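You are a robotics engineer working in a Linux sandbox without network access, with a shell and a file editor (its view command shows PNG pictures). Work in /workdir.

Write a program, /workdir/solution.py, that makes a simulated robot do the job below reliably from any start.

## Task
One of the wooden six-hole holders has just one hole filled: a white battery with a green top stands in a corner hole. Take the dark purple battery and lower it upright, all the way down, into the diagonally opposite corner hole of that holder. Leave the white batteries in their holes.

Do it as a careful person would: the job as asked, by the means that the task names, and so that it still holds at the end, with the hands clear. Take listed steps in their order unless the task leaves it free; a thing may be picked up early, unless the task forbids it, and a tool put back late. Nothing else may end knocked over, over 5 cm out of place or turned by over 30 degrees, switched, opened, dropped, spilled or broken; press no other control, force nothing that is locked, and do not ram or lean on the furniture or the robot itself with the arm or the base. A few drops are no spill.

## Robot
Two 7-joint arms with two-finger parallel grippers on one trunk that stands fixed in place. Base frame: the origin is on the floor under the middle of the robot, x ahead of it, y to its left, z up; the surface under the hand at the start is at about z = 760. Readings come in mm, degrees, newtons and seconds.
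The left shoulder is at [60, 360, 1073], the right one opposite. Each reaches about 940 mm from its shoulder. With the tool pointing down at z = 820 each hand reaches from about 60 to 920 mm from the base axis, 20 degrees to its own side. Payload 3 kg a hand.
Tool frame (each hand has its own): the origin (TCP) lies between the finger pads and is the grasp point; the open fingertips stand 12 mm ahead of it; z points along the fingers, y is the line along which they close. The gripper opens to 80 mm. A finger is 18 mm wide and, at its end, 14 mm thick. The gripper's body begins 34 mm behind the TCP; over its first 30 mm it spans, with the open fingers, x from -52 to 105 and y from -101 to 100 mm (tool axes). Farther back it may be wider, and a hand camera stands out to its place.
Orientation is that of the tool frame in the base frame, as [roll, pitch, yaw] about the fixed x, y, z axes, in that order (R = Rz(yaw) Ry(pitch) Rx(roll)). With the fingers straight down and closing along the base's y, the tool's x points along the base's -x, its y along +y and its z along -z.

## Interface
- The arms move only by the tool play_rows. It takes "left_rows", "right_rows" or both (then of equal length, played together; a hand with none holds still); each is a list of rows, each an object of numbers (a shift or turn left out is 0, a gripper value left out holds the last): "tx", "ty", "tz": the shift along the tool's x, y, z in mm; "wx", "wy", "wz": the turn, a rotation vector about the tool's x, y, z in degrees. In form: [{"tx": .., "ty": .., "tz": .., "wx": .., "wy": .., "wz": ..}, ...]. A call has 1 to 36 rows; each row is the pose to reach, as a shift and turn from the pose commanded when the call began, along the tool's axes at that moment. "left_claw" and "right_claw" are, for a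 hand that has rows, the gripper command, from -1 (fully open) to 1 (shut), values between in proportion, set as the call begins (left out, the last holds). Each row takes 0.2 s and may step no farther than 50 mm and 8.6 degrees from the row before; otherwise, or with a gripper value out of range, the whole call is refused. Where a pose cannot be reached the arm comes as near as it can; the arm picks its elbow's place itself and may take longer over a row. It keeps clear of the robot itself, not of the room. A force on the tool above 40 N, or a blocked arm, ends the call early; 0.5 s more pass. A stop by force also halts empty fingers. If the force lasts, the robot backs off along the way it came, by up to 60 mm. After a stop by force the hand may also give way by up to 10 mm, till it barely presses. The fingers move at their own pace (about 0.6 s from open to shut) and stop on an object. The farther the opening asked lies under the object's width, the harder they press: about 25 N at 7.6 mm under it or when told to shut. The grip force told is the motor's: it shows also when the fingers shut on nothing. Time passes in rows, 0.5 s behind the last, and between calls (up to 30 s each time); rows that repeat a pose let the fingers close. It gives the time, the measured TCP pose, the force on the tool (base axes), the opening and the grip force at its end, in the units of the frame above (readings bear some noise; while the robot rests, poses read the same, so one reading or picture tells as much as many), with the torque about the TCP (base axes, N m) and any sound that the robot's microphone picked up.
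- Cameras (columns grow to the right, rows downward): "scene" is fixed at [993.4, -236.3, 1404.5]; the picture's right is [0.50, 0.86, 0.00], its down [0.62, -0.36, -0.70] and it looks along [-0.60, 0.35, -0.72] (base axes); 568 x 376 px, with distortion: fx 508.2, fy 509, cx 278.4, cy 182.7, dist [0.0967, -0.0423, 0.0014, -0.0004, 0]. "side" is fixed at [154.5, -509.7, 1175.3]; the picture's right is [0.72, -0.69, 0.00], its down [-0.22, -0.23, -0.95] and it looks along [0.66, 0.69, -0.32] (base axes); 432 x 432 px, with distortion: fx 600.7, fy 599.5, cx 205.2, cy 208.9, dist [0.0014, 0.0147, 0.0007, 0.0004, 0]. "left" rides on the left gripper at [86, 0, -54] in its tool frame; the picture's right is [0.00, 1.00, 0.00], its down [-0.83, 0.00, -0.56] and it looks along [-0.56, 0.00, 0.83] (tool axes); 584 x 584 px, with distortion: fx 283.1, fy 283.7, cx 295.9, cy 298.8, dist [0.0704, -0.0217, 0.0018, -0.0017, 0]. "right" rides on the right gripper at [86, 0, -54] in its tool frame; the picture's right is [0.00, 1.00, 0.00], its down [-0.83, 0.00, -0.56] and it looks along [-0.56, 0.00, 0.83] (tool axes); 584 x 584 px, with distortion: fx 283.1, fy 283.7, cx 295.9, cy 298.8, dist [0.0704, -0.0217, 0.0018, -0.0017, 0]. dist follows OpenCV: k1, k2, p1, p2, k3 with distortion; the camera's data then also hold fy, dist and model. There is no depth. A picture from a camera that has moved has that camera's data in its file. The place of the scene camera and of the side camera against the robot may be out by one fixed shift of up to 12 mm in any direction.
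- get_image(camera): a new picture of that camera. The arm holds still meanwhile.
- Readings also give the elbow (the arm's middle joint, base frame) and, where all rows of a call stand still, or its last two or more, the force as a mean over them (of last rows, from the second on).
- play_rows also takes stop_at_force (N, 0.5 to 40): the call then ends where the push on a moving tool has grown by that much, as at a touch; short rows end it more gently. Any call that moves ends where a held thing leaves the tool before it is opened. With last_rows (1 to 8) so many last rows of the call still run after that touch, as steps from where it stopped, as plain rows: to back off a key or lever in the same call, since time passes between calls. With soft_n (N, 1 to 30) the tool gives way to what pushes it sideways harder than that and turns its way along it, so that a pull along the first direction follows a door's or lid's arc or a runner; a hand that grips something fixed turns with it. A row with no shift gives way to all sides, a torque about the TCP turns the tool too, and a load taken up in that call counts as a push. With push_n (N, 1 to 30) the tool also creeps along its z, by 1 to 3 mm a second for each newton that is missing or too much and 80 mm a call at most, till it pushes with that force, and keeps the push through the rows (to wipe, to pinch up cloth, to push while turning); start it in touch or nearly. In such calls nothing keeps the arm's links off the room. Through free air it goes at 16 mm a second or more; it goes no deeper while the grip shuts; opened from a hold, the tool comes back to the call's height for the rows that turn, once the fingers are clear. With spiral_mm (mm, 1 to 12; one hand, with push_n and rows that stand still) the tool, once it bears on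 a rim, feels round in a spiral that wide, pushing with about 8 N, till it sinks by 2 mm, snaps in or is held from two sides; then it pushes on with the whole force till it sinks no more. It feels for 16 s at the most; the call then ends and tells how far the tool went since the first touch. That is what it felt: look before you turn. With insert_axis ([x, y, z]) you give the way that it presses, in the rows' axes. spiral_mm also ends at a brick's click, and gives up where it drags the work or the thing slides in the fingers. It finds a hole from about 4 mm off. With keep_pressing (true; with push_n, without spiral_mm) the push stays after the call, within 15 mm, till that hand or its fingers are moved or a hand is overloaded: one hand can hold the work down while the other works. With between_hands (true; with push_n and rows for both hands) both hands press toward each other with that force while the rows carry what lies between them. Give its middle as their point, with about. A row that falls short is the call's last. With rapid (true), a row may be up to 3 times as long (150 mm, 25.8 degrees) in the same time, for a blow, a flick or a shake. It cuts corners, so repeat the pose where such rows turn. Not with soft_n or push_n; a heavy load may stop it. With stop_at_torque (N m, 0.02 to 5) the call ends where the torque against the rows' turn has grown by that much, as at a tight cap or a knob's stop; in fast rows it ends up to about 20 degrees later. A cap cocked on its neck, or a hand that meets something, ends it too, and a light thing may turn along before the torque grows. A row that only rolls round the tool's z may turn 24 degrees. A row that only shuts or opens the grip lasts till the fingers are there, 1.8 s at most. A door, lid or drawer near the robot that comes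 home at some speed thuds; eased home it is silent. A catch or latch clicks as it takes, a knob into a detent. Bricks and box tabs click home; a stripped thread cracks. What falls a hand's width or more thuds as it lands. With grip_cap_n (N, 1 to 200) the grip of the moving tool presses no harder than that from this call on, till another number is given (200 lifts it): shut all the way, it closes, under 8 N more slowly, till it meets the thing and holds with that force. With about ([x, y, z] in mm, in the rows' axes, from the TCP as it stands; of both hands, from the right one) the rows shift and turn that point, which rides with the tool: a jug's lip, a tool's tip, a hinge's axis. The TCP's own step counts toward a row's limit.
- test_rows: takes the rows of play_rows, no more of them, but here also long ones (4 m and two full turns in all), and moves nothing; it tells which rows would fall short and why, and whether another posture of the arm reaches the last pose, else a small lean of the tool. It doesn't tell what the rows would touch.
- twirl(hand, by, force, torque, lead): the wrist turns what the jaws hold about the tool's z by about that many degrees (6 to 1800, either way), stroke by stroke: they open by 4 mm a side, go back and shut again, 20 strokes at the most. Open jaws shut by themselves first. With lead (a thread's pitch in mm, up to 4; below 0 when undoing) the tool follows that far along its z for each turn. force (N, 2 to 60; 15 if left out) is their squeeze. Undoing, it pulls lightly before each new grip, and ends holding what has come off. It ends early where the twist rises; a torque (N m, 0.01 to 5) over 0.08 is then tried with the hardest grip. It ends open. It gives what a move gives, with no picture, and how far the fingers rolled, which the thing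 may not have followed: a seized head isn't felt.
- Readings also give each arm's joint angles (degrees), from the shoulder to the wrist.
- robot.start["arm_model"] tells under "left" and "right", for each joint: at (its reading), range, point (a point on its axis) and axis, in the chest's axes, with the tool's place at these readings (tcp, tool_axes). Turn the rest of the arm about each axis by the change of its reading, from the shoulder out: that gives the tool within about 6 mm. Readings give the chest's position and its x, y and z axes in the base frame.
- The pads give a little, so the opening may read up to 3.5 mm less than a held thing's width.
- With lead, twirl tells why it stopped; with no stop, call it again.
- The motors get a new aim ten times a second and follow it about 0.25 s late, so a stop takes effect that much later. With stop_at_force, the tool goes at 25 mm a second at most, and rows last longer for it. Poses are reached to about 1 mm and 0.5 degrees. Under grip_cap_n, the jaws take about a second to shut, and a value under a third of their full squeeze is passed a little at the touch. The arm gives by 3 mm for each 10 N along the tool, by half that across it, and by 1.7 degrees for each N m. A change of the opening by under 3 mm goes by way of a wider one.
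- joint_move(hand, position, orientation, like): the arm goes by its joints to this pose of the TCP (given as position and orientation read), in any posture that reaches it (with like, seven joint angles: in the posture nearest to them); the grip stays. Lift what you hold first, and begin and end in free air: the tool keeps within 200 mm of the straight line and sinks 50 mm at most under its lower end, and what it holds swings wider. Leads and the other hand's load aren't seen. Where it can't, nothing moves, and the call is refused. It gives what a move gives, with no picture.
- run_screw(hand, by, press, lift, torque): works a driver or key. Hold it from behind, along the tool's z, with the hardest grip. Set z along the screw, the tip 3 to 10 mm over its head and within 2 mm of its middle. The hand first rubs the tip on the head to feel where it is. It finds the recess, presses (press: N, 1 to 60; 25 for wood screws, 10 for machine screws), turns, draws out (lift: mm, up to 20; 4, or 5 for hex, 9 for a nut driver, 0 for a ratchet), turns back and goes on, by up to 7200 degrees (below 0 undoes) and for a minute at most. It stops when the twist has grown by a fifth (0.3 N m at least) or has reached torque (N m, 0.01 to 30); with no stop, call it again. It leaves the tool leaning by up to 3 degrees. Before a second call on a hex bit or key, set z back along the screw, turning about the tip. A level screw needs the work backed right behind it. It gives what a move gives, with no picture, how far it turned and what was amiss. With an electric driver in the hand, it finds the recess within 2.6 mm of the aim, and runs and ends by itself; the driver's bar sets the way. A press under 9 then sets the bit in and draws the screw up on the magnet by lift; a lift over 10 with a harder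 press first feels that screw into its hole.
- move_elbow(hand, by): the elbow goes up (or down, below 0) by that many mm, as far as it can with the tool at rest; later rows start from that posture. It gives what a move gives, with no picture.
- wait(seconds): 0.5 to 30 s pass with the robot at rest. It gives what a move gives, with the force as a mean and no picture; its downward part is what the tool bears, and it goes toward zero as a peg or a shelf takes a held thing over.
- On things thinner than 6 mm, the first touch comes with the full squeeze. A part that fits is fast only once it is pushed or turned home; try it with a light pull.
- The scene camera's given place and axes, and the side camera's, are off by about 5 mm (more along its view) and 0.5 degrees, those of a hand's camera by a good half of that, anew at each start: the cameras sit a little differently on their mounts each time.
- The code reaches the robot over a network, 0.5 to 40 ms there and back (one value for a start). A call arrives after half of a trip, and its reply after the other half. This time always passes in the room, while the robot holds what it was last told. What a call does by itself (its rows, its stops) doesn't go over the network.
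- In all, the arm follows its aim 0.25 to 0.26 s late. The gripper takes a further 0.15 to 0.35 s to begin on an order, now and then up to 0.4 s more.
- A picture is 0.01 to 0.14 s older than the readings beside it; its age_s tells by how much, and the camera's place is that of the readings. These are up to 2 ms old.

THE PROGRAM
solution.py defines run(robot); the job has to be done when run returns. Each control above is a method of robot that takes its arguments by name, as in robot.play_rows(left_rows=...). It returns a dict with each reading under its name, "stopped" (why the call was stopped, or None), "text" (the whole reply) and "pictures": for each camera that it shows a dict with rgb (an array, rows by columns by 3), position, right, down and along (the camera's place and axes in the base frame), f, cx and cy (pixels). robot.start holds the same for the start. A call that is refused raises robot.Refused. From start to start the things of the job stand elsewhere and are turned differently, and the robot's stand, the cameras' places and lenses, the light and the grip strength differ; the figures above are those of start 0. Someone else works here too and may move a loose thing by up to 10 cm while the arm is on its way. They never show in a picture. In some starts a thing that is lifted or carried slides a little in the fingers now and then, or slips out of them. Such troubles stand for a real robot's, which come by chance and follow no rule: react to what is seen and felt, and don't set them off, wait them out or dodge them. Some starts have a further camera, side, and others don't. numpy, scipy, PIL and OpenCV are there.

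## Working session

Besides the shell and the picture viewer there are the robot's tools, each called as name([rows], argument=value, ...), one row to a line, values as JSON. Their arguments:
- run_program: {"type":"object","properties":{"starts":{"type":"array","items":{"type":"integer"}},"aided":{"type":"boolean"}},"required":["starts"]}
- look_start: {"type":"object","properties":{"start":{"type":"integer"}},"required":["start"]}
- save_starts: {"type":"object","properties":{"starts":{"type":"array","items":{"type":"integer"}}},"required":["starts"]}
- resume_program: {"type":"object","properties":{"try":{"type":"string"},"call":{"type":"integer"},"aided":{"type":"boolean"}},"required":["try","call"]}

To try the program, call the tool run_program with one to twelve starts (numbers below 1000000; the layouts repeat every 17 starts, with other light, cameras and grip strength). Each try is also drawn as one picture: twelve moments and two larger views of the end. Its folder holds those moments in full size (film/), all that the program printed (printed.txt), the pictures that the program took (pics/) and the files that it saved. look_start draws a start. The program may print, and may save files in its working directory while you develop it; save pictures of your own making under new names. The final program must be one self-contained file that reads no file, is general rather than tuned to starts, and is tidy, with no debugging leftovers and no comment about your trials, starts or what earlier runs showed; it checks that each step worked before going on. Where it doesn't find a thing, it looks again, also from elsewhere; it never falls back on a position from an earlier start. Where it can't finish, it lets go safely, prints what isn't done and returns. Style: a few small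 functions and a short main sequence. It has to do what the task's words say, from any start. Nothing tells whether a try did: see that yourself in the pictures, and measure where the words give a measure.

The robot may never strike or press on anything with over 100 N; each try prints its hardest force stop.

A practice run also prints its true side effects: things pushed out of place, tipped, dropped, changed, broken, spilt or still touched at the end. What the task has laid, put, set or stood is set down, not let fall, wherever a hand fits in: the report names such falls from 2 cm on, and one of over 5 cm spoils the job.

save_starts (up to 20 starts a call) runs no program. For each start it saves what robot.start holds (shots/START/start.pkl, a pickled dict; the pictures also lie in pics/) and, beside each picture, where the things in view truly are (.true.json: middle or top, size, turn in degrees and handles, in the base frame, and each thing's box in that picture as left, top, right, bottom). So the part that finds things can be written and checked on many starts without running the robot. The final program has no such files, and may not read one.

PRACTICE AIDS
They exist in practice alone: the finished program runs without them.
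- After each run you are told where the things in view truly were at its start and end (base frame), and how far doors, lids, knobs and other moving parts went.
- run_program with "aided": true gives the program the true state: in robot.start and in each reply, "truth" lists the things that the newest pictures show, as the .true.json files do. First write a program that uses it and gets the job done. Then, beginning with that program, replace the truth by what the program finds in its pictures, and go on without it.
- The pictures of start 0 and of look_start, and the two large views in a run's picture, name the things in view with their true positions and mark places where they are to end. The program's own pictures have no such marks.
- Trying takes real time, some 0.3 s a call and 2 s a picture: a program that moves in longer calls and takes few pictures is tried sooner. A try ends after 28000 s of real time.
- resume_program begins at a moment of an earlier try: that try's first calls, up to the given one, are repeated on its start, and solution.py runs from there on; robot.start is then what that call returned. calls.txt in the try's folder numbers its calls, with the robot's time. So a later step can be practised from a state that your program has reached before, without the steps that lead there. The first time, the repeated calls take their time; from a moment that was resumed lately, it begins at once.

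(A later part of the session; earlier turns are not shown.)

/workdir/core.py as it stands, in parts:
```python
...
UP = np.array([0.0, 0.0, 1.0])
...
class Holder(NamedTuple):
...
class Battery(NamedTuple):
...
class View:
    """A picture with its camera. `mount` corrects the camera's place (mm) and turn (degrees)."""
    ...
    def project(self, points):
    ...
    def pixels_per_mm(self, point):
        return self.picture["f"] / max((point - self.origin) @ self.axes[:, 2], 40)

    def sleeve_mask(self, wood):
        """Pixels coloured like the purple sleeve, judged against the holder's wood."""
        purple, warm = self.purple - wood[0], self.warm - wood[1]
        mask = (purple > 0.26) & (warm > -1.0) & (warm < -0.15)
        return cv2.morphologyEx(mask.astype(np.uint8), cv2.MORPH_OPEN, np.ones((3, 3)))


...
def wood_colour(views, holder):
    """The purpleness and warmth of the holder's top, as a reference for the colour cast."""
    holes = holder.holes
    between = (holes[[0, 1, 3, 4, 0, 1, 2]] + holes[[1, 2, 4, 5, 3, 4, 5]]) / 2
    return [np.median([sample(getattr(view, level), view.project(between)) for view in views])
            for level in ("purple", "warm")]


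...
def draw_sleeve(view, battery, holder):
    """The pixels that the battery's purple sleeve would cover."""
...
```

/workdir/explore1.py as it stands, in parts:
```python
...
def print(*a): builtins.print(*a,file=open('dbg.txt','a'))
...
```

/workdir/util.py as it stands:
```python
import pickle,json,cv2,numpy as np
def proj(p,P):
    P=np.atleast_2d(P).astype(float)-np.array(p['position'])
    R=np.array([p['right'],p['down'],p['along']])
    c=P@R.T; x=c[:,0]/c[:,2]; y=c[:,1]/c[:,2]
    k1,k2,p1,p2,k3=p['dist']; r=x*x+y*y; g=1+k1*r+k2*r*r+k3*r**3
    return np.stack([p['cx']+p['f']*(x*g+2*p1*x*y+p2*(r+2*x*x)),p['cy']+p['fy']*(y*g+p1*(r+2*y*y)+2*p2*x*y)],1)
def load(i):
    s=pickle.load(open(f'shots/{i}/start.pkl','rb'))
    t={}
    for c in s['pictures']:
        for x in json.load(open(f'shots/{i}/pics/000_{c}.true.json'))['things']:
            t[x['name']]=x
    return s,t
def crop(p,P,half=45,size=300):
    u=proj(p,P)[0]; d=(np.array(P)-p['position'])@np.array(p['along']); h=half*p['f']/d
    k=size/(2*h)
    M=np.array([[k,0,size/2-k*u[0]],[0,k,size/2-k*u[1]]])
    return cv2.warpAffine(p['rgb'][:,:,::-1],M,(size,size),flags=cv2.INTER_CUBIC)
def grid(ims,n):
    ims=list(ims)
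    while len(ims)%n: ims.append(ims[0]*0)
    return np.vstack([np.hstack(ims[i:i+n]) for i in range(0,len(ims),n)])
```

run_program(starts=[0,2,9,3,11,15,8,13,5,14], aided=true)

```text
start 0: the program ran to its end; ended at 124 s after 69 calls; force stops 0; side effects: none; picture: runs/011_start0/film.png
truly, at the start (base frame, mm): alkaline battery middle [696.0, -13.0, 816.0], turned -90.0 degrees; wooden battery holder front right hole top [680.0, -25.0, 763.0], turned -90.0 degrees; torch head middle [490.0, -300.0, 821.0], turned -90.0 degrees; pocket torch middle [490.0, -300.0, 785.0], turned -90.0 degrees; first label right end middle [567.0, 153.0, 760.0], turned to -0.0 degrees (shut -150.0, open 150.0); paper label middle [567.0, 176.0, 760.0], turned -90.0 degrees; first label left end middle [567.0, 198.0, 760.0], turned to -0.0 degrees (shut -150.0, open 150.0); second label left end middle [524.0, 82.0, 760.0], turned to -0.0 degrees (shut -150.0, open 150.0); fourth label right end middle [527.0, -201.0, 760.0], turned to -0.0 degrees (shut -150.0, open 150.0); tester button middle [511.0, 295.0, 781.0], slid to -0.0 (shut 0.0, open 2.0); paper label middle [527.0, -178.0, 760.0], turned -90.0 degrees; paper label middle [524.0, 60.0, 760.0], turned -90.0 degrees; motor rig first spring contact middle [654.0, -392.0, 775.0], slid to -0.0 (shut 0.0, open 4.0); fourth label left end middle [527.0, -156.0, 760.0], turned to -0.0 degrees (shut -150.0, open 150.0); rechargeable battery middle [490.0, -380.0, 788.0], turned 10.0 degrees; second label right end middle [524.0, 37.0, 760.0], turned to -0.0 degrees (shut -150.0, open 150.0)
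truly, at the end (base frame, mm): alkaline battery middle [680.0, -25.0, 788.0], turned -89.0 degrees; wooden battery holder front right hole top [679.0, -25.0, 763.0], turned -90.0 degrees; torch head middle [490.0, -300.0, 821.0], turned -90.0 degrees; rechargeable battery middle [490.0, -380.0, 788.0], turned 10.0 degrees; tester first spring contact middle [501.0, 335.0, 787.0], slid to -0.0 (shut 0.0, open 4.0); rechargeable battery middle [490.0, -410.0, 788.0], turned 80.0 degrees; torch button middle [478.0, -300.0, 786.0], slid to -0.0 (shut 0.0, open 2.0); rechargeable battery middle [490.0, -440.0, 788.0], turned 150.0 degrees; pocket torch middle [490.0, -300.0, 785.0], turned -90.0 degrees; tester button middle [511.0, 295.0, 781.0], slid to -0.0 (shut 0.0, open 2.0); rechargeables rack middle [505.0, -410.0, 775.0], turned -90.0 degrees; zinc carbon battery middle [495.0, 408.0, 770.0], turned 90.0 degrees; battery tester middle [515.0, 315.0, 777.0], turned -90.0 degrees; small wooden box middle [495.0, 430.0, 776.0], turned -90.0 degrees; recycling tub lid middle [510.0, 560.0, 841.0], turned -90.0 degrees; zinc carbon battery middle [495.0, 430.0, 770.0], turned -90.0 degrees
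truly, parts that move: first label right end turns from -150 (shut) to 150 (open) degrees: -0 at the start, -0 to -0 on the way, -0 at the end; first label left end turns from -150 (shut) to 150 (open) degrees: -0 at the start, -0 to -0 on the way, -0 at the end; second label left end turns from -150 (shut) to 150 (open) degrees: -0 at the start, -0 to -0 on the way, -0 at the end; fourth label right end turns from -150 (shut) to 150 (open) degrees: -0 at the start, -0 to -0 on the way, -0 at the end; tester button slides from 0 (shut) to 2 (open) mm: -0 at the start, -0 to -0 on the way, -0 at the end; motor rig first spring contact slides from 0 (shut) to 4 (open) mm: -0 at the start, -0 to -0 on the way, -0 at the end; fourth label left end turns from -150 (shut) to 150 (open) degrees: -0 at the start, -0 to -0 on the way, -0 at the end; second label right end turns from -150 (shut) to 150 (open) degrees: -0 at the start, -0 to -0 on the way, -0 at the end
Setback: the battery is no longer where it was.
Done: the purple battery is seated in the corner opposite the green-topped one.

start 2: the program ran to its end; ended at 123 s after 65 calls; force stops 0; side effects: none; picture: runs/011_start2/film.png
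truly, at the start (base frame, mm): alkaline battery middle [713.0, 94.0, 816.0], turned -92.0 degrees; wooden battery holder front right hole top [712.0, 80.0, 763.0], turned -90.0 degrees; torch head middle [490.0, -300.0, 821.0], turned -90.0 degrees; fourth label left end middle [527.0, -156.0, 760.0], turned to -0.0 degrees (shut -150.0, open 150.0); paper label middle [527.0, -178.0, 760.0], turned -90.0 degrees; fourth label right end middle [527.0, -201.0, 760.0], turned to -0.0 degrees (shut -150.0, open 150.0); third label right end middle [524.0, -83.0, 760.0], turned to -0.0 degrees (shut -150.0, open 150.0); paper label middle [524.0, -60.0, 760.0], turned -90.0 degrees; torch button middle [478.0, -300.0, 786.0], slid to -0.0 (shut 0.0, open 2.0); pocket torch middle [490.0, -300.0, 785.0], turned -90.0 degrees; third label left end middle [524.0, -38.0, 760.0], turned to -0.0 degrees (shut -150.0, open 150.0); tester first spring contact middle [501.0, 335.0, 787.0], slid to -0.0 (shut 0.0, open 4.0); tester button middle [511.0, 295.0, 781.0], slid to -0.0 (shut 0.0, open 2.0); long wooden template middle [546.0, 0.0, 761.0], turned -90.0 degrees; battery tester middle [515.0, 315.0, 777.0], turned -90.0 degrees; square wooden frame middle [724.0, -173.0, 761.0], turned -90.0 degrees
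truly, at the end (base frame, mm): alkaline battery middle [711.0, 79.0, 788.0], turned -91.0 degrees; wooden battery holder front right hole top [712.0, 80.0, 763.0], turned -90.0 degrees; torch head middle [490.0, -300.0, 821.0], turned -90.0 degrees; rechargeable battery middle [490.0, -380.0, 788.0], turned 10.0 degrees; tester first spring contact middle [501.0, 335.0, 787.0], slid to -0.0 (shut 0.0, open 4.0); rechargeable battery middle [490.0, -410.0, 788.0], turned 80.0 degrees; torch button middle [478.0, -300.0, 786.0], slid to -0.0 (shut 0.0, open 2.0); rechargeable battery middle [490.0, -440.0, 788.0], turned 150.0 degrees; pocket torch middle [490.0, -300.0, 785.0], turned -90.0 degrees; tester button middle [511.0, 295.0, 781.0], slid to -0.0 (shut 0.0, open 2.0); rechargeables rack middle [505.0, -410.0, 775.0], turned -90.0 degrees; battery tester middle [515.0, 315.0, 777.0], turned -90.0 degrees; small wooden box middle [495.0, 430.0, 776.0], turned -90.0 degrees; recycling tub lid middle [510.0, 560.0, 841.0], turned -90.0 degrees; zinc carbon battery middle [495.0, 430.0, 770.0], turned -90.0 degrees; charger start button middle [594.0, 405.0, 787.0], slid to -0.0 (shut 0.0, open 2.0)
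truly, parts that move: fourth label left end turns from -150 (shut) to 150 (open) degrees: -0 at the start, -0 to -0 on the way, -0 at the end; fourth label right end turns from -150 (shut) to 150 (open) degrees: -0 at the start, -0 to -0 on the way, -0 at the end; third label right end turns from -150 (shut) to 150 (open) degrees: -0 at the start, -0 to -0 on the way, -0 at the end; torch button slides from 0 (shut) to 2 (open) mm: -0 at the start, -0 to -0 on the way, -0 at the end; third label left end turns from -150 (shut) to 150 (open) degrees: -0 at the start, -0 to -0 on the way, -0 at the end; tester first spring contact slides from 0 (shut) to 4 (open) mm: -0 at the start, -0 to -0 on the way, -0 at the end; tester button slides from 0 (shut) to 2 (open) mm: -0 at the start, -0 to -0 on the way, -0 at the end; motor rig first spring contact slides from 0 (shut) to 4 (open) mm: -0 at the start, -0 to -0 on the way, -0 at the end
Setback: the battery is no longer where it was.
Done: the purple battery is seated in the corner opposite the green-topped one.

start 9: the program ran to its end; ended at 447 s after 274 calls; force stops 0; side effects: none; picture: runs/011_start9/film.png
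truly, at the start (base frame, mm): alkaline battery middle [728.0, 166.0, 816.0], turned -90.0 degrees; wooden battery holder front right hole top [712.0, 154.0, 763.0], turned -90.0 degrees; tester first spring contact middle [501.0, 335.0, 787.0], slid to -0.0 (shut 0.0, open 4.0); tester button middle [511.0, 295.0, 781.0], slid to -0.0 (shut 0.0, open 2.0); battery tester middle [515.0, 315.0, 777.0], turned -90.0 degrees; charger start button middle [594.0, 405.0, 787.0], slid to -0.0 (shut 0.0, open 2.0); charger fourth spring contact middle [628.0, 405.0, 793.0], slid to -0.0 (shut 0.0, open 4.0); charger third spring contact middle [628.0, 435.0, 793.0], slid to -0.0 (shut 0.0, open 4.0); third label left end middle [524.0, -38.0, 760.0], turned to -0.0 degrees (shut -150.0, open 150.0); zinc carbon battery middle [495.0, 408.0, 770.0], turned 90.0 degrees; paper label middle [524.0, -60.0, 760.0], turned -90.0 degrees; third label right end middle [524.0, -83.0, 760.0], turned to -0.0 degrees (shut -150.0, open 150.0); long wooden template middle [546.0, 0.0, 761.0], turned -90.0 degrees; small wooden box middle [495.0, 430.0, 776.0], turned -90.0 degrees; zinc carbon battery middle [495.0, 430.0, 770.0], turned -90.0 degrees; second label right end middle [524.0, 38.0, 760.0], turned to -0.0 degrees (shut -150.0, open 150.0)
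truly, at the end (base frame, mm): alkaline battery middle [783.0, 196.0, 785.0], turned -90.0 degrees; wooden battery holder front right hole top [712.0, 154.0, 763.0], turned -90.0 degrees; torch head middle [490.0, -300.0, 821.0], turned -90.0 degrees; tester first spring contact middle [501.0, 335.0, 787.0], slid to -0.0 (shut 0.0, open 4.0); rechargeable battery middle [490.0, -380.0, 788.0], turned 10.0 degrees; rechargeable battery middle [490.0, -410.0, 788.0], turned 80.0 degrees; torch button middle [478.0, -300.0, 786.0], slid to -0.0 (shut 0.0, open 2.0); rechargeable battery middle [490.0, -440.0, 788.0], turned 150.0 degrees; tester button middle [511.0, 295.0, 781.0], slid to -0.0 (shut 0.0, open 2.0); pocket torch middle [490.0, -300.0, 785.0], turned -90.0 degrees; battery tester middle [515.0, 315.0, 777.0], turned -90.0 degrees; zinc carbon battery middle [495.0, 408.0, 770.0], turned 90.0 degrees; rechargeables rack middle [505.0, -410.0, 775.0], turned -90.0 degrees; small wooden box middle [495.0, 430.0, 776.0], turned -90.0 degrees; recycling tub lid middle [510.0, 560.0, 841.0], turned -90.0 degrees; zinc carbon battery middle [495.0, 430.0, 770.0], turned -90.0 degrees
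truly, parts that move: tester first spring contact slides from 0 (shut) to 4 (open) mm: -0 at the start, -0 to -0 on the way, -0 at the end; tester button slides from 0 (shut) to 2 (open) mm: -0 at the start, -0 to -0 on the way, -0 at the end; charger start button slides from 0 (shut) to 2 (open) mm: -0 at the start, -0 to -0 on the way, -0 at the end; charger fourth spring contact slides from 0 (shut) to 4 (open) mm: -0 at the start, -0 to -0 on the way, -0 at the end; charger third spring contact slides from 0 (shut) to 4 (open) mm: -0 at the start, -0 to -0 on the way, -0 at the end; third label left end turns from -150 (shut) to 150 (open) degrees: -0 at the start, -0 to -0 on the way, -0 at the end; third label right end turns from -150 (shut) to 150 (open) degrees: -0 at the start, -0 to -0 on the way, -0 at the end; second label right end turns from -150 (shut) to 150 (open) degrees: -0 at the start, -0 to -0 on the way, -0 at the end
Setback: the battery is no longer where it was.
Setback: the holder and the purple battery were not both seen clearly.
Setback: the holder and the purple battery were not both seen clearly.
Setback: the holder and the purple battery were not both seen clearly.
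Setback: the holder and the purple battery were not both seen clearly.
Setback: the holder and the purple battery were not both seen clearly.
Setback: the holder and the purple battery were not both seen clearly.
Setback: the holder and the purple battery were not both seen clearly.
Setback: the holder and the purple battery were not both seen clearly.
Not done: the purple battery is not seated in its hole.

start 3: the program ran to its end; ended at 187 s after 129 calls; force stops 0; side effects: none; picture: runs/011_start3/film.png
truly, at the start (base frame, mm): alkaline battery middle [728.0, -58.0, 816.0], turned -90.0 degrees; wooden battery holder front right hole top [712.0, -70.0, 763.0], turned -90.0 degrees; torch head middle [490.0, -300.0, 821.0], turned -90.0 degrees; first label right end middle [567.0, 154.0, 760.0], turned to -0.0 degrees (shut -150.0, open 150.0); paper label middle [567.0, 176.0, 760.0], turned -90.0 degrees; first label left end middle [567.0, 198.0, 760.0], turned to -0.0 degrees (shut -150.0, open 150.0); torch button middle [478.0, -300.0, 786.0], slid to -0.0 (shut 0.0, open 2.0); pocket torch middle [490.0, -300.0, 785.0], turned -90.0 degrees; rechargeable battery middle [490.0, -380.0, 788.0], turned 10.0 degrees; second label left end middle [524.0, 82.0, 760.0], turned to -0.0 degrees (shut -150.0, open 150.0); paper label middle [524.0, 60.0, 760.0], turned -90.0 degrees; rechargeable battery middle [490.0, -410.0, 788.0], turned 80.0 degrees; tester button middle [511.0, 295.0, 781.0], slid to -0.0 (shut 0.0, open 2.0); second label right end middle [524.0, 38.0, 760.0], turned to -0.0 degrees (shut -150.0, open 150.0); rechargeables rack middle [505.0, -410.0, 775.0], turned -90.0 degrees; motor rig first spring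 contact middle [654.0, -392.0, 775.0], slid to -0.0 (shut 0.0, open 4.0)
truly, at the end (base frame, mm): alkaline battery middle [741.0, -34.0, 788.0], turned -85.0 degrees; wooden battery holder front right hole top [712.0, -65.0, 763.0], turned -89.0 degrees; torch head middle [490.0, -300.0, 821.0], turned -90.0 degrees; rechargeable battery middle [490.0, -380.0, 788.0], turned 10.0 degrees; tester first spring contact middle [501.0, 335.0, 787.0], slid to -0.0 (shut 0.0, open 4.0); rechargeable battery middle [490.0, -410.0, 788.0], turned 80.0 degrees; torch button middle [478.0, -300.0, 786.0], slid to -0.0 (shut 0.0, open 2.0); rechargeable battery middle [490.0, -440.0, 788.0], turned 150.0 degrees; pocket torch middle [490.0, -300.0, 785.0], turned -90.0 degrees; tester button middle [511.0, 295.0, 781.0], slid to -0.0 (shut 0.0, open 2.0); rechargeables rack middle [505.0, -410.0, 775.0], turned -90.0 degrees; battery tester middle [515.0, 315.0, 777.0], turned -90.0 degrees; small wooden box middle [495.0, 430.0, 776.0], turned -90.0 degrees; zinc carbon battery middle [495.0, 430.0, 770.0], turned -90.0 degrees; recycling tub lid middle [510.0, 560.0, 841.0], turned -90.0 degrees; charger start button middle [594.0, 405.0, 787.0], slid to -0.0 (shut 0.0, open 2.0)
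truly, parts that move: first label right end turns from -150 (shut) to 150 (open) degrees: -0 at the start, -0 to -0 on the way, -0 at the end; first label left end turns from -150 (shut) to 150 (open) degrees: -0 at the start, -0 to -0 on the way, -0 at the end; torch button slides from 0 (shut) to 2 (open) mm: -0 at the start, -0 to -0 on the way, -0 at the end; second label left end turns from -150 (shut) to 150 (open) degrees: -0 at the start, -0 to -0 on the way, -0 at the end; tester button slides from 0 (shut) to 2 (open) mm: -0 at the start, -0 to -0 on the way, -0 at the end; second label right end turns from -150 (shut) to 150 (open) degrees: -0 at the start, -0 to -0 on the way, -0 at the end; motor rig first spring contact slides from 0 (shut) to 4 (open) mm: -0 at the start, -0 to -0 on the way, -0 at the end; tester first spring contact slides from 0 (shut) to 4 (open) mm: -0 at the start, -0 to -0 on the way, -0 at the end
Setback: the battery is no longer where it was.
Setback: there is no way to grip the battery and reach the goal.
Setback: there is no way to grip the battery and reach the goal.
Setback: there is no way to grip the battery and reach the goal.
Setback: there is no way to grip the battery and reach the goal.
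Setback: there is no way to grip the battery and reach the goal.
Setback: there is no way to grip the battery and reach the goal.
Setback: there is no way to grip the battery and reach the goal.
Not done: the purple battery is not seated in its hole.

start 11: the program ran to its end; ended at 146 s after 99 calls; force stops 0; side effects: none; picture: runs/011_start11/film.png
truly, at the start (base frame, mm): alkaline battery middle [728.0, 122.0, 816.0], turned -90.0 degrees; wooden battery holder front right hole top [712.0, 110.0, 763.0], turned -90.0 degrees; tester first spring contact middle [501.0, 335.0, 787.0], slid to -0.0 (shut 0.0, open 4.0); tester button middle [511.0, 295.0, 781.0], slid to -0.0 (shut 0.0, open 2.0); battery tester middle [515.0, 315.0, 777.0], turned -90.0 degrees; charger start button middle [594.0, 405.0, 787.0], slid to -0.0 (shut 0.0, open 2.0); zinc carbon battery middle [495.0, 408.0, 770.0], turned 90.0 degrees; small wooden box middle [495.0, 430.0, 776.0], turned -90.0 degrees; zinc carbon battery middle [495.0, 430.0, 770.0], turned -90.0 degrees; charger fourth spring contact middle [628.0, 405.0, 793.0], slid to -0.0 (shut 0.0, open 4.0); zinc carbon battery middle [495.0, 452.0, 770.0], turned -90.0 degrees; charger third spring contact middle [628.0, 435.0, 793.0], slid to -0.0 (shut 0.0, open 4.0); charger second spring contact middle [628.0, 465.0, 793.0], slid to -0.0 (shut 0.0, open 4.0); recycling tub lid middle [510.0, 560.0, 841.0], turned -90.0 degrees; battery charger middle [630.0, 450.0, 780.0], turned -90.0 degrees; charger first spring contact middle [628.0, 495.0, 793.0], slid to -0.0 (shut 0.0, open 4.0)
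truly, at the end (base frame, mm): alkaline battery middle [713.0, 109.0, 788.0], turned -92.0 degrees; wooden battery holder front right hole top [712.0, 110.0, 763.0], turned -90.0 degrees; torch head middle [490.0, -300.0, 821.0], turned -90.0 degrees; rechargeable battery middle [490.0, -380.0, 788.0], turned 10.0 degrees; tester first spring contact middle [501.0, 335.0, 787.0], slid to -0.0 (shut 0.0, open 4.0); rechargeable battery middle [490.0, -410.0, 788.0], turned 80.0 degrees; torch button middle [478.0, -300.0, 786.0], slid to -0.0 (shut 0.0, open 2.0); rechargeable battery middle [490.0, -440.0, 788.0], turned 150.0 degrees; pocket torch middle [490.0, -300.0, 785.0], turned -90.0 degrees; tester button middle [511.0, 295.0, 781.0], slid to -0.0 (shut 0.0, open 2.0); rechargeables rack middle [505.0, -410.0, 775.0], turned -90.0 degrees; battery tester middle [515.0, 315.0, 777.0], turned -90.0 degrees; small wooden box middle [495.0, 430.0, 776.0], turned -90.0 degrees; recycling tub lid middle [510.0, 560.0, 841.0], turned -90.0 degrees; zinc carbon battery middle [495.0, 430.0, 770.0], turned -90.0 degrees; zinc carbon battery middle [495.0, 452.0, 770.0], turned -90.0 degrees
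truly, parts that move: tester first spring contact slides from 0 (shut) to 4 (open) mm: -0 at the start, -0 to -0 on the way, -0 at the end; tester button slides from 0 (shut) to 2 (open) mm: -0 at the start, -0 to -0 on the way, -0 at the end; charger start button slides from 0 (shut) to 2 (open) mm: -0 at the start, -0 to -0 on the way, -0 at the end; charger fourth spring contact slides from 0 (shut) to 4 (open) mm: -0 at the start, -0 to -0 on the way, -0 at the end; charger third spring contact slides from 0 (shut) to 4 (open) mm: -0 at the start, -0 to -0 on the way, -0 at the end; charger second spring contact slides from 0 (shut) to 4 (open) mm: -0 at the start, -0 to -0 on the way, -0 at the end; charger first spring contact slides from 0 (shut) to 4 (open) mm: -0 at the start, -0 to -0 on the way, -0 at the end; first label left end turns from -150 (shut) to 150 (open) degrees: -0 at the start, -0 to -0 on the way, -0 at the end
Setback: the battery is no longer where it was.
Done: the purple battery is seated in the corner opposite the green-topped one.

start 15: the program ran to its end; ended at 80 s after 64 calls; force stops 0; side effects: none; picture: runs/011_start15/film.png
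truly, at the start (base frame, mm): alkaline battery middle [728.0, 90.0, 816.0], turned -90.0 degrees; wooden battery holder front right hole top [712.0, 78.0, 763.0], turned -90.0 degrees; torch head middle [490.0, -300.0, 821.0], turned -90.0 degrees; tester button middle [511.0, 295.0, 781.0], slid to -0.0 (shut 0.0, open 2.0); paper label middle [527.0, -178.0, 760.0], turned -90.0 degrees; fourth label right end middle [527.0, -201.0, 760.0], turned to -0.0 degrees (shut -150.0, open 150.0); fourth label left end middle [527.0, -156.0, 760.0], turned to -0.0 degrees (shut -150.0, open 150.0); tester first spring contact middle [501.0, 335.0, 787.0], slid to -0.0 (shut 0.0, open 4.0); battery tester middle [515.0, 315.0, 777.0], turned -90.0 degrees; square wooden frame middle [724.0, -173.0, 761.0], turned -90.0 degrees; first label left end middle [567.0, 198.0, 760.0], turned to -0.0 degrees (shut -150.0, open 150.0); third label right end middle [524.0, -83.0, 760.0], turned to -0.0 degrees (shut -150.0, open 150.0); paper label middle [567.0, 176.0, 760.0], turned -90.0 degrees; pocket torch middle [490.0, -300.0, 785.0], turned -90.0 degrees; torch button middle [478.0, -300.0, 786.0], slid to -0.0 (shut 0.0, open 2.0); paper label middle [524.0, -60.0, 760.0], turned -90.0 degrees
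truly, at the end (base frame, mm): alkaline battery middle [711.0, 78.0, 788.0], turned -90.0 degrees; wooden battery holder front right hole top [711.0, 78.0, 763.0], turned -90.0 degrees; torch head middle [490.0, -300.0, 821.0], turned -90.0 degrees; rechargeable battery middle [490.0, -380.0, 788.0], turned 10.0 degrees; tester first spring contact middle [501.0, 335.0, 787.0], slid to -0.0 (shut 0.0, open 4.0); rechargeable battery middle [490.0, -410.0, 788.0], turned 80.0 degrees; torch button middle [478.0, -300.0, 786.0], slid to -0.0 (shut 0.0, open 2.0); rechargeable battery middle [490.0, -440.0, 788.0], turned 150.0 degrees; tester button middle [511.0, 295.0, 781.0], slid to -0.0 (shut 0.0, open 2.0); pocket torch middle [490.0, -300.0, 785.0], turned -90.0 degrees; zinc carbon battery middle [495.0, 408.0, 770.0], turned 90.0 degrees; battery tester middle [515.0, 315.0, 777.0], turned -90.0 degrees; rechargeables rack middle [505.0, -410.0, 775.0], turned -90.0 degrees; small wooden box middle [495.0, 430.0, 776.0], turned -90.0 degrees; recycling tub lid middle [510.0, 560.0, 841.0], turned -90.0 degrees; zinc carbon battery middle [495.0, 430.0, 770.0], turned -90.0 degrees
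truly, parts that move: tester button slides from 0 (shut) to 2 (open) mm: -0 at the start, -0 to -0 on the way, -0 at the end; fourth label right end turns from -150 (shut) to 150 (open) degrees: -0 at the start, -0 to -0 on the way, -0 at the end; fourth label left end turns from -150 (shut) to 150 (open) degrees: -0 at the start, -0 to -0 on the way, -0 at the end; tester first spring contact slides from 0 (shut) to 4 (open) mm: -0 at the start, -0 to -0 on the way, -0 at the end; first label left end turns from -150 (shut) to 150 (open) degrees: -0 at the start, -0 to -0 on the way, -0 at the end; third label right end turns from -150 (shut) to 150 (open) degrees: -0 at the start, -0 to -0 on the way, -0 at the end; torch button slides from 0 (shut) to 2 (open) mm: -0 at the start, -0 to -0 on the way, -0 at the end; first label right end turns from -150 (shut) to 150 (open) degrees: -0 at the start, -0 to -0 on the way, -0 at the end
Setback: scenario lower ended.
Done: the purple battery is seated in the corner opposite the green-topped one.

start 8: the program ran to its end; ended at 65 s after 42 calls; force stops 0; side effects: none; picture: runs/011_start8/film.png
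truly, at the start (base frame, mm): alkaline battery middle [688.0, 37.0, 816.0], turned -90.0 degrees; wooden battery holder front right hole top [672.0, 25.0, 763.0], turned -90.0 degrees; tester button middle [511.0, 345.0, 781.0], slid to -0.0 (shut 0.0, open 2.0); tester first spring contact middle [501.0, 385.0, 787.0], slid to -0.0 (shut 0.0, open 4.0); first label left end middle [567.0, 248.0, 760.0], turned to -0.0 degrees (shut -150.0, open 150.0); paper label middle [567.0, 226.0, 760.0], turned -90.0 degrees; battery tester middle [515.0, 365.0, 777.0], turned -90.0 degrees; first label right end middle [567.0, 203.0, 760.0], turned to -0.0 degrees (shut -150.0, open 150.0); second label left end middle [524.0, 132.0, 760.0], turned to -0.0 degrees (shut -150.0, open 150.0); torch head middle [490.0, -250.0, 821.0], turned -90.0 degrees; paper label middle [524.0, 110.0, 760.0], turned -90.0 degrees; second label right end middle [524.0, 87.0, 760.0], turned to -0.0 degrees (shut -150.0, open 150.0); zinc carbon battery middle [495.0, 458.0, 770.0], turned 90.0 degrees; charger start button middle [594.0, 455.0, 787.0], slid to -0.0 (shut 0.0, open 2.0); fourth label right end middle [527.0, -151.0, 760.0], turned to -0.0 degrees (shut -150.0, open 150.0); paper label middle [527.0, -128.0, 760.0], turned -90.0 degrees
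truly, at the end (base frame, mm): alkaline battery middle [673.0, 26.0, 788.0], turned -90.0 degrees; wooden battery holder front right hole top [672.0, 26.0, 763.0], turned -90.0 degrees; torch head middle [490.0, -250.0, 821.0], turned -90.0 degrees; rechargeable battery middle [490.0, -360.0, 788.0], turned 80.0 degrees; rechargeable battery middle [490.0, -390.0, 788.0], turned 150.0 degrees; rechargeable battery middle [490.0, -330.0, 788.0], turned 10.0 degrees; tester button middle [511.0, 345.0, 781.0], slid to -0.0 (shut 0.0, open 2.0); rechargeables rack middle [505.0, -360.0, 775.0], turned -90.0 degrees; battery tester middle [515.0, 365.0, 777.0], turned -90.0 degrees; torch button middle [478.0, -250.0, 786.0], slid to -0.0 (shut 0.0, open 2.0); pocket torch middle [490.0, -250.0, 785.0], turned -90.0 degrees; charger start button middle [594.0, 455.0, 787.0], slid to -0.0 (shut 0.0, open 2.0); small wooden box middle [495.0, 480.0, 776.0], turned -90.0 degrees; zinc carbon battery middle [495.0, 480.0, 770.0], turned -90.0 degrees; zinc carbon battery middle [495.0, 502.0, 770.0], turned -90.0 degrees; motor switch middle [655.0, -434.0, 795.0], turned to -0.0 degrees (shut 0.0, open 34.0)
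truly, parts that move: tester button slides from 0 (shut) to 2 (open) mm: -0 at the start, -0 to -0 on the way, -0 at the end; tester first spring contact slides from 0 (shut) to 4 (open) mm: -0 at the start, -0 to -0 on the way, -0 at the end; first label left end turns from -150 (shut) to 150 (open) degrees: -0 at the start, -0 to -0 on the way, -0 at the end; first label right end turns from -150 (shut) to 150 (open) degrees: -0 at the start, -0 to -0 on the way, -0 at the end; second label left end turns from -150 (shut) to 150 (open) degrees: -0 at the start, -0 to -0 on the way, -0 at the end; second label right end turns from -150 (shut) to 150 (open) degrees: -0 at the start, -0 to -0 on the way, -0 at the end; charger start button slides from 0 (shut) to 2 (open) mm: -0 at the start, -0 to -0 on the way, -0 at the end; fourth label right end turns from -150 (shut) to 150 (open) degrees: -0 at the start, -0 to -0 on the way, -0 at the end
Setback: scenario lower ended.
Done: the purple battery is seated in the corner opposite the green-topped one.

start 13: the program ran to its end; ended at 66 s after 41 calls; force stops 0; side effects: none; picture: runs/011_start13/film.png
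truly, at the start (base frame, mm): alkaline battery middle [778.0, 62.0, 816.0], turned -90.0 degrees; wooden battery holder front right hole top [762.0, 50.0, 763.0], turned -90.0 degrees; tester button middle [561.0, 295.0, 781.0], slid to -0.0 (shut 0.0, open 2.0); tester first spring contact middle [551.0, 335.0, 787.0], slid to -0.0 (shut 0.0, open 4.0); battery tester middle [565.0, 315.0, 777.0], turned -90.0 degrees; first label left end middle [617.0, 198.0, 760.0], turned to -0.0 degrees (shut -150.0, open 150.0); paper label middle [617.0, 176.0, 760.0], turned -90.0 degrees; first label right end middle [617.0, 154.0, 760.0], turned to -0.0 degrees (shut -150.0, open 150.0); second label left end middle [574.0, 82.0, 760.0], turned to -0.0 degrees (shut -150.0, open 150.0); paper label middle [574.0, 60.0, 760.0], turned -90.0 degrees; torch head middle [540.0, -300.0, 821.0], turned -90.0 degrees; second label right end middle [574.0, 38.0, 760.0], turned to -0.0 degrees (shut -150.0, open 150.0); zinc carbon battery middle [545.0, 408.0, 770.0], turned 90.0 degrees; fourth label left end middle [577.0, -156.0, 760.0], turned to -0.0 degrees (shut -150.0, open 150.0); paper label middle [577.0, -178.0, 760.0], turned -90.0 degrees; fourth label right end middle [577.0, -201.0, 760.0], turned to -0.0 degrees (shut -150.0, open 150.0)
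truly, at the end (base frame, mm): alkaline battery middle [761.0, 49.0, 788.0], turned -90.0 degrees; wooden battery holder front right hole top [760.0, 49.0, 763.0], turned -90.0 degrees; torch head middle [540.0, -300.0, 821.0], turned -90.0 degrees; rechargeable battery middle [540.0, -380.0, 788.0], turned 10.0 degrees; tester first spring contact middle [551.0, 335.0, 787.0], slid to -0.0 (shut 0.0, open 4.0); rechargeable battery middle [540.0, -410.0, 788.0], turned 80.0 degrees; torch button middle [528.0, -300.0, 786.0], slid to -0.0 (shut 0.0, open 2.0); rechargeable battery middle [540.0, -440.0, 788.0], turned 150.0 degrees; pocket torch middle [540.0, -300.0, 785.0], turned -90.0 degrees; tester button middle [561.0, 295.0, 781.0], slid to -0.0 (shut 0.0, open 2.0); rechargeables rack middle [555.0, -410.0, 775.0], turned -90.0 degrees; battery tester middle [565.0, 315.0, 777.0], turned -90.0 degrees; small wooden box middle [545.0, 430.0, 776.0], turned -90.0 degrees; recycling tub lid middle [560.0, 560.0, 841.0], turned -90.0 degrees; charger start button middle [644.0, 405.0, 787.0], slid to -0.0 (shut 0.0, open 2.0); battery recycling tub middle [560.0, 560.0, 801.0], turned -90.0 degrees
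truly, parts that move: tester button slides from 0 (shut) to 2 (open) mm: -0 at the start, -0 to -0 on the way, -0 at the end; tester first spring contact slides from 0 (shut) to 4 (open) mm: -0 at the start, -0 to -0 on the way, -0 at the end; first label left end turns from -150 (shut) to 150 (open) degrees: -0 at the start, -0 to -0 on the way, -0 at the end; first label right end turns from -150 (shut) to 150 (open) degrees: -0 at the start, -0 to -0 on the way, -0 at the end; second label left end turns from -150 (shut) to 150 (open) degrees: -0 at the start, -0 to -0 on the way, -0 at the end; second label right end turns from -150 (shut) to 150 (open) degrees: -0 at the start, -0 to -0 on the way, -0 at the end; fourth label left end turns from -150 (shut) to 150 (open) degrees: -0 at the start, -0 to -0 on the way, -0 at the end; fourth label right end turns from -150 (shut) to 150 (open) degrees: -0 at the start, -0 to -0 on the way, -0 at the end
Done: the purple battery is seated in the corner opposite the green-topped one.

start 5: the program ran to its end; ended at 255 s after 139 calls; force stops 0; side effects: none; picture: runs/011_start5/film.png
truly, at the start (base frame, mm): alkaline battery middle [728.0, 206.0, 816.0], turned -90.0 degrees; wooden battery holder front right hole top [712.0, 194.0, 763.0], turned -90.0 degrees; recycling tub lid middle [510.0, 610.0, 841.0], turned -90.0 degrees; square wooden frame middle [724.0, -123.0, 761.0], turned -90.0 degrees; charger start button middle [594.0, 455.0, 787.0], slid to -0.0 (shut 0.0, open 2.0); tester first spring contact middle [501.0, 385.0, 787.0], slid to -0.0 (shut 0.0, open 4.0); torch head middle [490.0, -250.0, 821.0], turned -90.0 degrees; zinc carbon battery middle [495.0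, 458.0, 770.0], turned 90.0 degrees; small wooden box middle [495.0, 480.0, 776.0], turned -90.0 degrees; zinc carbon battery middle [495.0, 480.0, 770.0], turned -90.0 degrees; zinc carbon battery middle [495.0, 502.0, 770.0], turned -90.0 degrees; paper label middle [527.0, -128.0, 760.0], turned -90.0 degrees; fourth label left end middle [527.0, -106.0, 760.0], turned to -0.0 degrees (shut -150.0, open 150.0); fourth label right end middle [527.0, -151.0, 760.0], turned to -0.0 degrees (shut -150.0, open 150.0); tester button middle [511.0, 345.0, 781.0], slid to -0.0 (shut 0.0, open 2.0); battery tester middle [515.0, 365.0, 777.0], turned -90.0 degrees
truly, at the end (base frame, mm): alkaline battery middle [627.0, 233.0, 770.0], turned 72.0 degrees; wooden battery holder front right hole top [712.0, 194.0, 763.0], turned -90.0 degrees; torch head middle [490.0, -250.0, 821.0], turned -90.0 degrees; rechargeable battery middle [490.0, -360.0, 788.0], turned 80.0 degrees; tester first spring contact middle [501.0, 385.0, 787.0], slid to -0.0 (shut 0.0, open 4.0); rechargeable battery middle [490.0, -330.0, 788.0], turned 10.0 degrees; rechargeable battery middle [490.0, -390.0, 788.0], turned 150.0 degrees; tester button middle [511.0, 345.0, 781.0], slid to -0.0 (shut 0.0, open 2.0); rechargeables rack middle [505.0, -360.0, 775.0], turned -90.0 degrees; battery tester middle [515.0, 365.0, 777.0], turned -90.0 degrees; torch button middle [478.0, -250.0, 786.0], slid to -0.0 (shut 0.0, open 2.0); pocket torch middle [490.0, -250.0, 785.0], turned -90.0 degrees; charger start button middle [594.0, 455.0, 787.0], slid to -0.0 (shut 0.0, open 2.0); small wooden box middle [495.0, 480.0, 776.0], turned -90.0 degrees; motor switch middle [655.0, -434.0, 795.0], turned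 to -0.0 degrees (shut 0.0, open 34.0); first label left end middle [567.0, 248.0, 760.0], turned to -0.0 degrees (shut -150.0, open 150.0)
truly, parts that move: charger start button slides from 0 (shut) to 2 (open) mm: -0 at the start, -0 to -0 on the way, -0 at the end; tester first spring contact slides from 0 (shut) to 4 (open) mm: -0 at the start, -0 to -0 on the way, -0 at the end; fourth label left end turns from -150 (shut) to 150 (open) degrees: -0 at the start, -0 to -0 on the way, -0 at the end; fourth label right end turns from -150 (shut) to 150 (open) degrees: -0 at the start, -0 to -0 on the way, -0 at the end; tester button slides from 0 (shut) to 2 (open) mm: -0 at the start, -0 to -0 on the way, -0 at the end; first label left end turns from -150 (shut) to 150 (open) degrees: -0 at the start, -0 to -0 on the way, -0 at the end; first label right end turns from -150 (shut) to 150 (open) degrees: -0 at the start, -0 to -0 on the way, -0 at the end; second label left end turns from -150 (shut) to 150 (open) degrees: -0 at the start, -0 to -0 on the way, -0 at the end
Setback: the battery is no longer where it was.
Setback: the battery is no longer where it was.
Setback: the battery is no longer where it was.
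Setback: the battery is no longer where it was.
Setback: the battery is no longer where it was.
Setback: the battery is no longer where it was.
Setback: the battery is no longer where it was.
Setback: the battery is no longer where it was.
Not done: the purple battery is not seated in its hole.

start 14: the program ran to its end; ended at 128 s after 67 calls; force stops 0; side effects: none; picture: runs/011_start14/film.png
truly, at the start (base frame, mm): alkaline battery middle [878.0, -13.0, 816.0], turned -90.0 degrees; wooden battery holder front right hole top [862.0, -25.0, 763.0], turned -90.0 degrees; torch head middle [540.0, -300.0, 821.0], turned -90.0 degrees; paper label middle [617.0, 176.0, 760.0], turned -90.0 degrees; first label right end middle [617.0, 153.0, 760.0], turned to -0.0 degrees (shut -150.0, open 150.0); first label left end middle [617.0, 198.0, 760.0], turned to -0.0 degrees (shut -150.0, open 150.0); tester button middle [561.0, 295.0, 781.0], slid to -0.0 (shut 0.0, open 2.0); second label left end middle [574.0, 82.0, 760.0], turned to -0.0 degrees (shut -150.0, open 150.0); paper label middle [574.0, 60.0, 760.0], turned -90.0 degrees; torch button middle [528.0, -300.0, 786.0], slid to -0.0 (shut 0.0, open 2.0); pocket torch middle [540.0, -300.0, 785.0], turned -90.0 degrees; tester first spring contact middle [551.0, 335.0, 787.0], slid to -0.0 (shut 0.0, open 4.0); second label right end middle [574.0, 37.0, 760.0], turned to -0.0 degrees (shut -150.0, open 150.0); battery tester middle [565.0, 315.0, 777.0], turned -90.0 degrees; rechargeable battery middle [540.0, -380.0, 788.0], turned 10.0 degrees; long wooden template middle [596.0, 0.0, 761.0], turned -90.0 degrees
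truly, at the end (base frame, mm): alkaline battery middle [862.0, -25.0, 788.0], turned -90.0 degrees; wooden battery holder front right hole top [862.0, -25.0, 763.0], turned -90.0 degrees; torch head middle [540.0, -300.0, 821.0], turned -90.0 degrees; rechargeable battery middle [540.0, -380.0, 788.0], turned 10.0 degrees; rechargeable battery middle [540.0, -410.0, 788.0], turned 80.0 degrees; tester first spring contact middle [551.0, 335.0, 787.0], slid to -0.0 (shut 0.0, open 4.0); torch button middle [528.0, -300.0, 786.0], slid to -0.0 (shut 0.0, open 2.0); rechargeable battery middle [540.0, -440.0, 788.0], turned 150.0 degrees; pocket torch middle [540.0, -300.0, 785.0], turned -90.0 degrees; tester button middle [561.0, 295.0, 781.0], slid to -0.0 (shut 0.0, open 2.0); rechargeables rack middle [555.0, -410.0, 775.0], turned -90.0 degrees; zinc carbon battery middle [545.0, 408.0, 770.0], turned 90.0 degrees; battery tester middle [565.0, 315.0, 777.0], turned -90.0 degrees; small wooden box middle [545.0, 430.0, 776.0], turned -90.0 degrees; zinc carbon battery middle [545.0, 430.0, 770.0], turned -90.0 degrees; recycling tub lid middle [560.0, 560.0, 841.0], turned -90.0 degrees
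truly, parts that move: first label right end turns from -150 (shut) to 150 (open) degrees: -0 at the start, -0 to -0 on the way, -0 at the end; first label left end turns from -150 (shut) to 150 (open) degrees: -0 at the start, -0 to -0 on the way, -0 at the end; tester button slides from 0 (shut) to 2 (open) mm: -0 at the start, -0 to -0 on the way, -0 at the end; second label left end turns from -150 (shut) to 150 (open) degrees: -0 at the start, -0 to -0 on the way, -0 at the end; torch button slides from 0 (shut) to 2 (open) mm: -0 at the start, -0 to -0 on the way, -0 at the end; tester first spring contact slides from 0 (shut) to 4 (open) mm: -0 at the start, -0 to -0 on the way, -0 at the end; second label right end turns from -150 (shut) to 150 (open) degrees: -0 at the start, -0 to -0 on the way, -0 at the end; fourth label right end turns from -150 (shut) to 150 (open) degrees: -0 at the start, -0 to -0 on the way, -0 at the end
Setback: the battery is no longer where it was.
Done: the purple battery is seated in the corner opposite the green-topped one.
```

```bash
cd /workdir && cat t1.out; awk '/SCENARIO DONE/{f=1} f' runs/011_start9/dbg.txt | grep -v " mv " | head -24 | cut -c1-150
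cat > t7.py <<'EOF'
from util import *
import sys
L=pickle.load(open(f'runs/{sys.argv[1]}/log.pkl','rb'))
ks=[int(a) for a in sys.argv[2:]]
cv2.imwrite('v/c.png',grid([cv2.resize(L[k][1]['rgb'][:,:,::-1],(350,350),interpolation=cv2.INTER_AREA) for k in ks],4))
EOF
python t7.py 011_start9 7 8 9 10 15 16 17 18
```

```text
57 starts; worst 35.30561355469605
11 35.30561355469605 ['le:--', 'ri:--', 'sc:35', 'si:16']
15 1.9525624189766635 ['le: 1', 'ri:--', 'sc:11', 'si:37']
33 2.23606797749979 ['le: 2', 'ri:--', 'sc: 8', 'si:33']
1010 3.115761956936551 ['le:--', 'ri: 3', 'sc: 9', 'si:41']
1212 1.118033988749895 ['le: 1', 'ri:--', 'sc:17', 'si:33']
1414 2.0155644370746373 ['le: 2', 'ri: 2', 'sc: 3', 'si:32']
2006 6.5000000000000036 ['le: 6', 'ri: 4', 'sc:19', 'si:58']
2018 2.1213203435596424 ['le: 2', 'ri: 3', 'sc: 9', 'si:38']
2020 7.433034373659255 ['le: 7', 'ri:--', 'sc:33', 'si: 7']
le 57 45
ri 57 24
sc 57 57
si 57 44
SCENARIO DONE
plan_grip ([727.89 165.31 832.19] (-16.21 0 180.00))
  pic 6 left TRUE [783.0, 196.0, 785.0] 0 [712.0, 154.0, 763.0]
top_in_place False
  pic 7 left TRUE [783.0, 196.0, 785.0] 0 [712.0, 154.0, 763.0]
  pic 8 left TRUE [783.0, 196.0, 785.0] 0 [712.0, 154.0, 763.0]
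  pic 9 left TRUE [783.0, 196.0, 785.0] 0 [712.0, 154.0, 763.0]
  pic 10 left TRUE [783.0, 196.0, 785.0] 0 [712.0, 154.0, 763.0]
calibrate (H(goal[712.1  153.14 790.02] yaw89.9) [ 1.37  2.58  4.04  0.08 -0.2  -0.19] 0.31)
best_battery (B([787.11 192.4  760.02] ax[0. 0. 1.] lean0.0) 0.23)
best_battery (B([783.77 194.79 759.98] ax[-0. -0.  1.] lean0.1) 0.27)
locate_battery None
  pic 11 left TRUE [783.0, 196.0, 785.0] 0 [712.0, 154.0, 763.0]
  pic 12 left TRUE [783.0, 196.0, 785.0] 0 [712.0, 154.0, 763.0]
  pic 13 left TRUE [783.0, 196.0, 785.0] 0 [712.0, 154.0, 763.0]
  pic 14 left TRUE [783.0, 196.0, 785.0] 0 [712.0, 154.0, 763.0]
calibrate (H(goal[712.11 153.13 789.95] yaw89.8) [ 1.14  2.95  3.61  0.21 -0.12 -0.07] 0.29)
best_battery (B([787.67 192.27 759.95] ax[0. 0. 1.] lean0.0) 0.21)
best_battery (B([784.09 194.64 759.93] ax[-0.  0.  1.] lean0.2) 0.26)
locate_battery None
  pic 15 left TRUE [783.0, 196.0, 785.0] 0 [712.0, 154.0, 763.0]
  pic 16 left TRUE [783.0, 196.0, 785.0] 0 [712.0, 154.0, 763.0]
  pic 17 left TRUE [783.0, 196.0, 785.0] 0 [712.0, 154.0, 763.0]
  pic 18 left TRUE [783.0, 196.0, 785.0] 0 [712.0, 154.0, 763.0]
```

View /workdir/v/c.png

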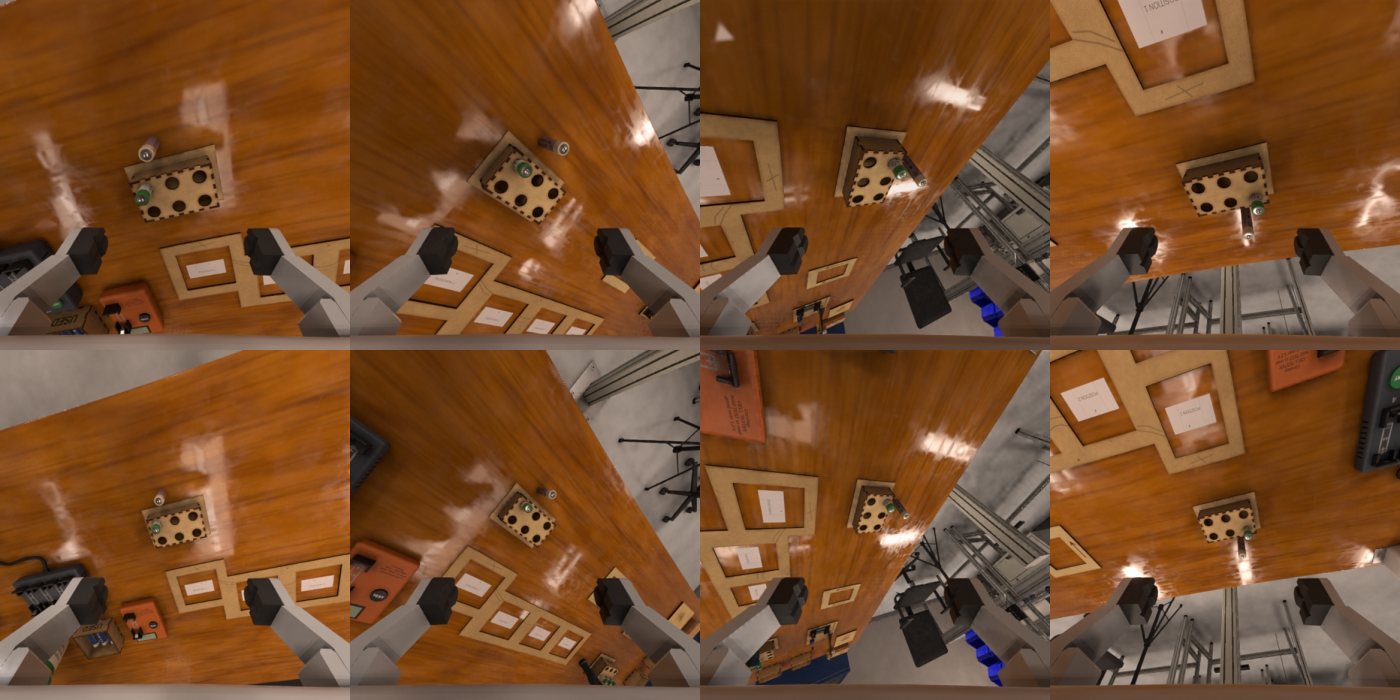

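```bash
cd /workdir && cat > t8.py <<'EOF'
from util import *
from core import *
import re,sys
np.set_printoptions(suppress=True,precision=2,linewidth=200)
def arr(s): return np.array(s.split(),float)
def surveys(d):
    L=pickle.load(open(f'runs/{d}/log.pkl','rb')); T=open(f'runs/{d}/dbg.txt').read().splitlines(); pics=[]
    for l in T:
        if l.startswith('  pic'): pics.append(int(l.split()[1]))
        if l.startswith('calibrate'):
            g,mount=[arr(x) for x in re.findall(r'\[(.*?)\]',l)]; yaw=np.radians(float(re.search(r'yaw([-\d.]+)',l)[1]))
            H=Holder(g,yaw,0); H=Holder(g+g-H.goal,yaw,0)
            t=L[pics[-1]][2]
            for gr in (0,2):
                h=Holder(g,yaw,gr); h=Holder(2*g-h.goal,yaw,gr)
                if h.centre[0]>g[0] and h.centre[1]>g[1]: H=h
            V=[View(L[k][1],mount) for k in pics[-4:]]
            yield V,H,wood_colour(V,H),t.get('alkaline battery')
if __name__=='__main__':
  ims=[]
  for d,n in (('011_start9',1),('011_start0',1),('011_start5',1)):
    V,H,wood,t=list(surveys(d))[n]; P=np.array(t['centre'],float); print(d,t)
    for v in V:
        u=v.project(P); k=170/(2*32*v.pixels_per_mm(P)); M=np.array([[k,0,85-k*u[0]],[0,k,85-k*u[1]]])
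        im=cv2.warpAffine(v.picture['rgb'][:,:,::-1],M,(170,170),flags=cv2.INTER_CUBIC); im=cv2.convertScaleAbs(im,alpha=1.5)
        f=np.dstack([v.sleeve_mask(wood)*255,np.clip((v.purple-wood[0])*400,0,255),np.clip((v.warm-wood[1]+0.6)*200,0,255)]).astype(np.uint8)
        ims+=[im,cv2.warpAffine(f,M,(170,170),flags=cv2.INTER_NEAREST)]
        if t['tilt']<5:
            B=Battery(P-UP*25.2,UP); m=draw_sleeve(v,B,H)>0
            print('  purple',np.percentile(v.purple[m]-wood[0],[10,50,90]),'warm',np.percentile(v.warm[m]-wood[1],[10,50,90]),m.sum())
  cv2.imwrite('v/c.png',grid(ims,8))
EOF
python t8.py;  awk '/SCENARIO DONE/{f=1} f' runs/011_start5/dbg.txt | grep locate | head -3
```

```text
011_start9 {'name': 'alkaline battery', 'centre': [783.0, 196.0, 785.0], 'size': [14.0, 14.0, 50.0], 'yaw': -90.0, 'tilt': 0, 'foot_top_z': [760.0, 810.0]}
  purple [0.22 0.4  0.48] warm [-0.26 -0.17  0.02] 354
  purple [0.01 0.37 0.46] warm [-0.18 -0.04  0.47] 570
  purple [0.11 0.36 0.45] warm [-0.28 -0.15  0.21] 706
  purple [0.06 0.28 0.37] warm [-0.27 -0.07  0.11] 652
011_start0 {'name': 'alkaline battery', 'centre': [696.0, -97.0, 785.0], 'size': [14.0, 14.0, 50.0], 'yaw': -88.0, 'tilt': 0, 'foot_top_z': [760.0, 810.0]}
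  purple [0.15 0.34 0.48] warm [-0.37 -0.24  0.1 ] 719
  purple [0.16 0.39 0.44] warm [-0.19 -0.15  0.26] 343
  purple [0.18 0.37 0.44] warm [-0.25 -0.15  0.22] 1228
  purple [0.15 0.4  0.47] warm [-0.18 -0.09  0.26] 992
011_start5 {'name': 'alkaline battery', 'centre': [627.0, 233.0, 770.0], 'size': [14.0, 14.0, 50.0], 'yaw': 72.0, 'tilt': 90, 'foot_top_z': [762.0, 778.0]}
locate_battery B([603.23 239.99 768.7 ] ax[ 0.95 -0.31  0.03] lean88.4)
locate_battery B([602.89 240.06 769.16] ax[ 0.95 -0.31  0.04] lean88.0)
locate_battery B([603.48 240.13 769.  ] ax[ 0.95 -0.31  0.02] lean88.7)
```

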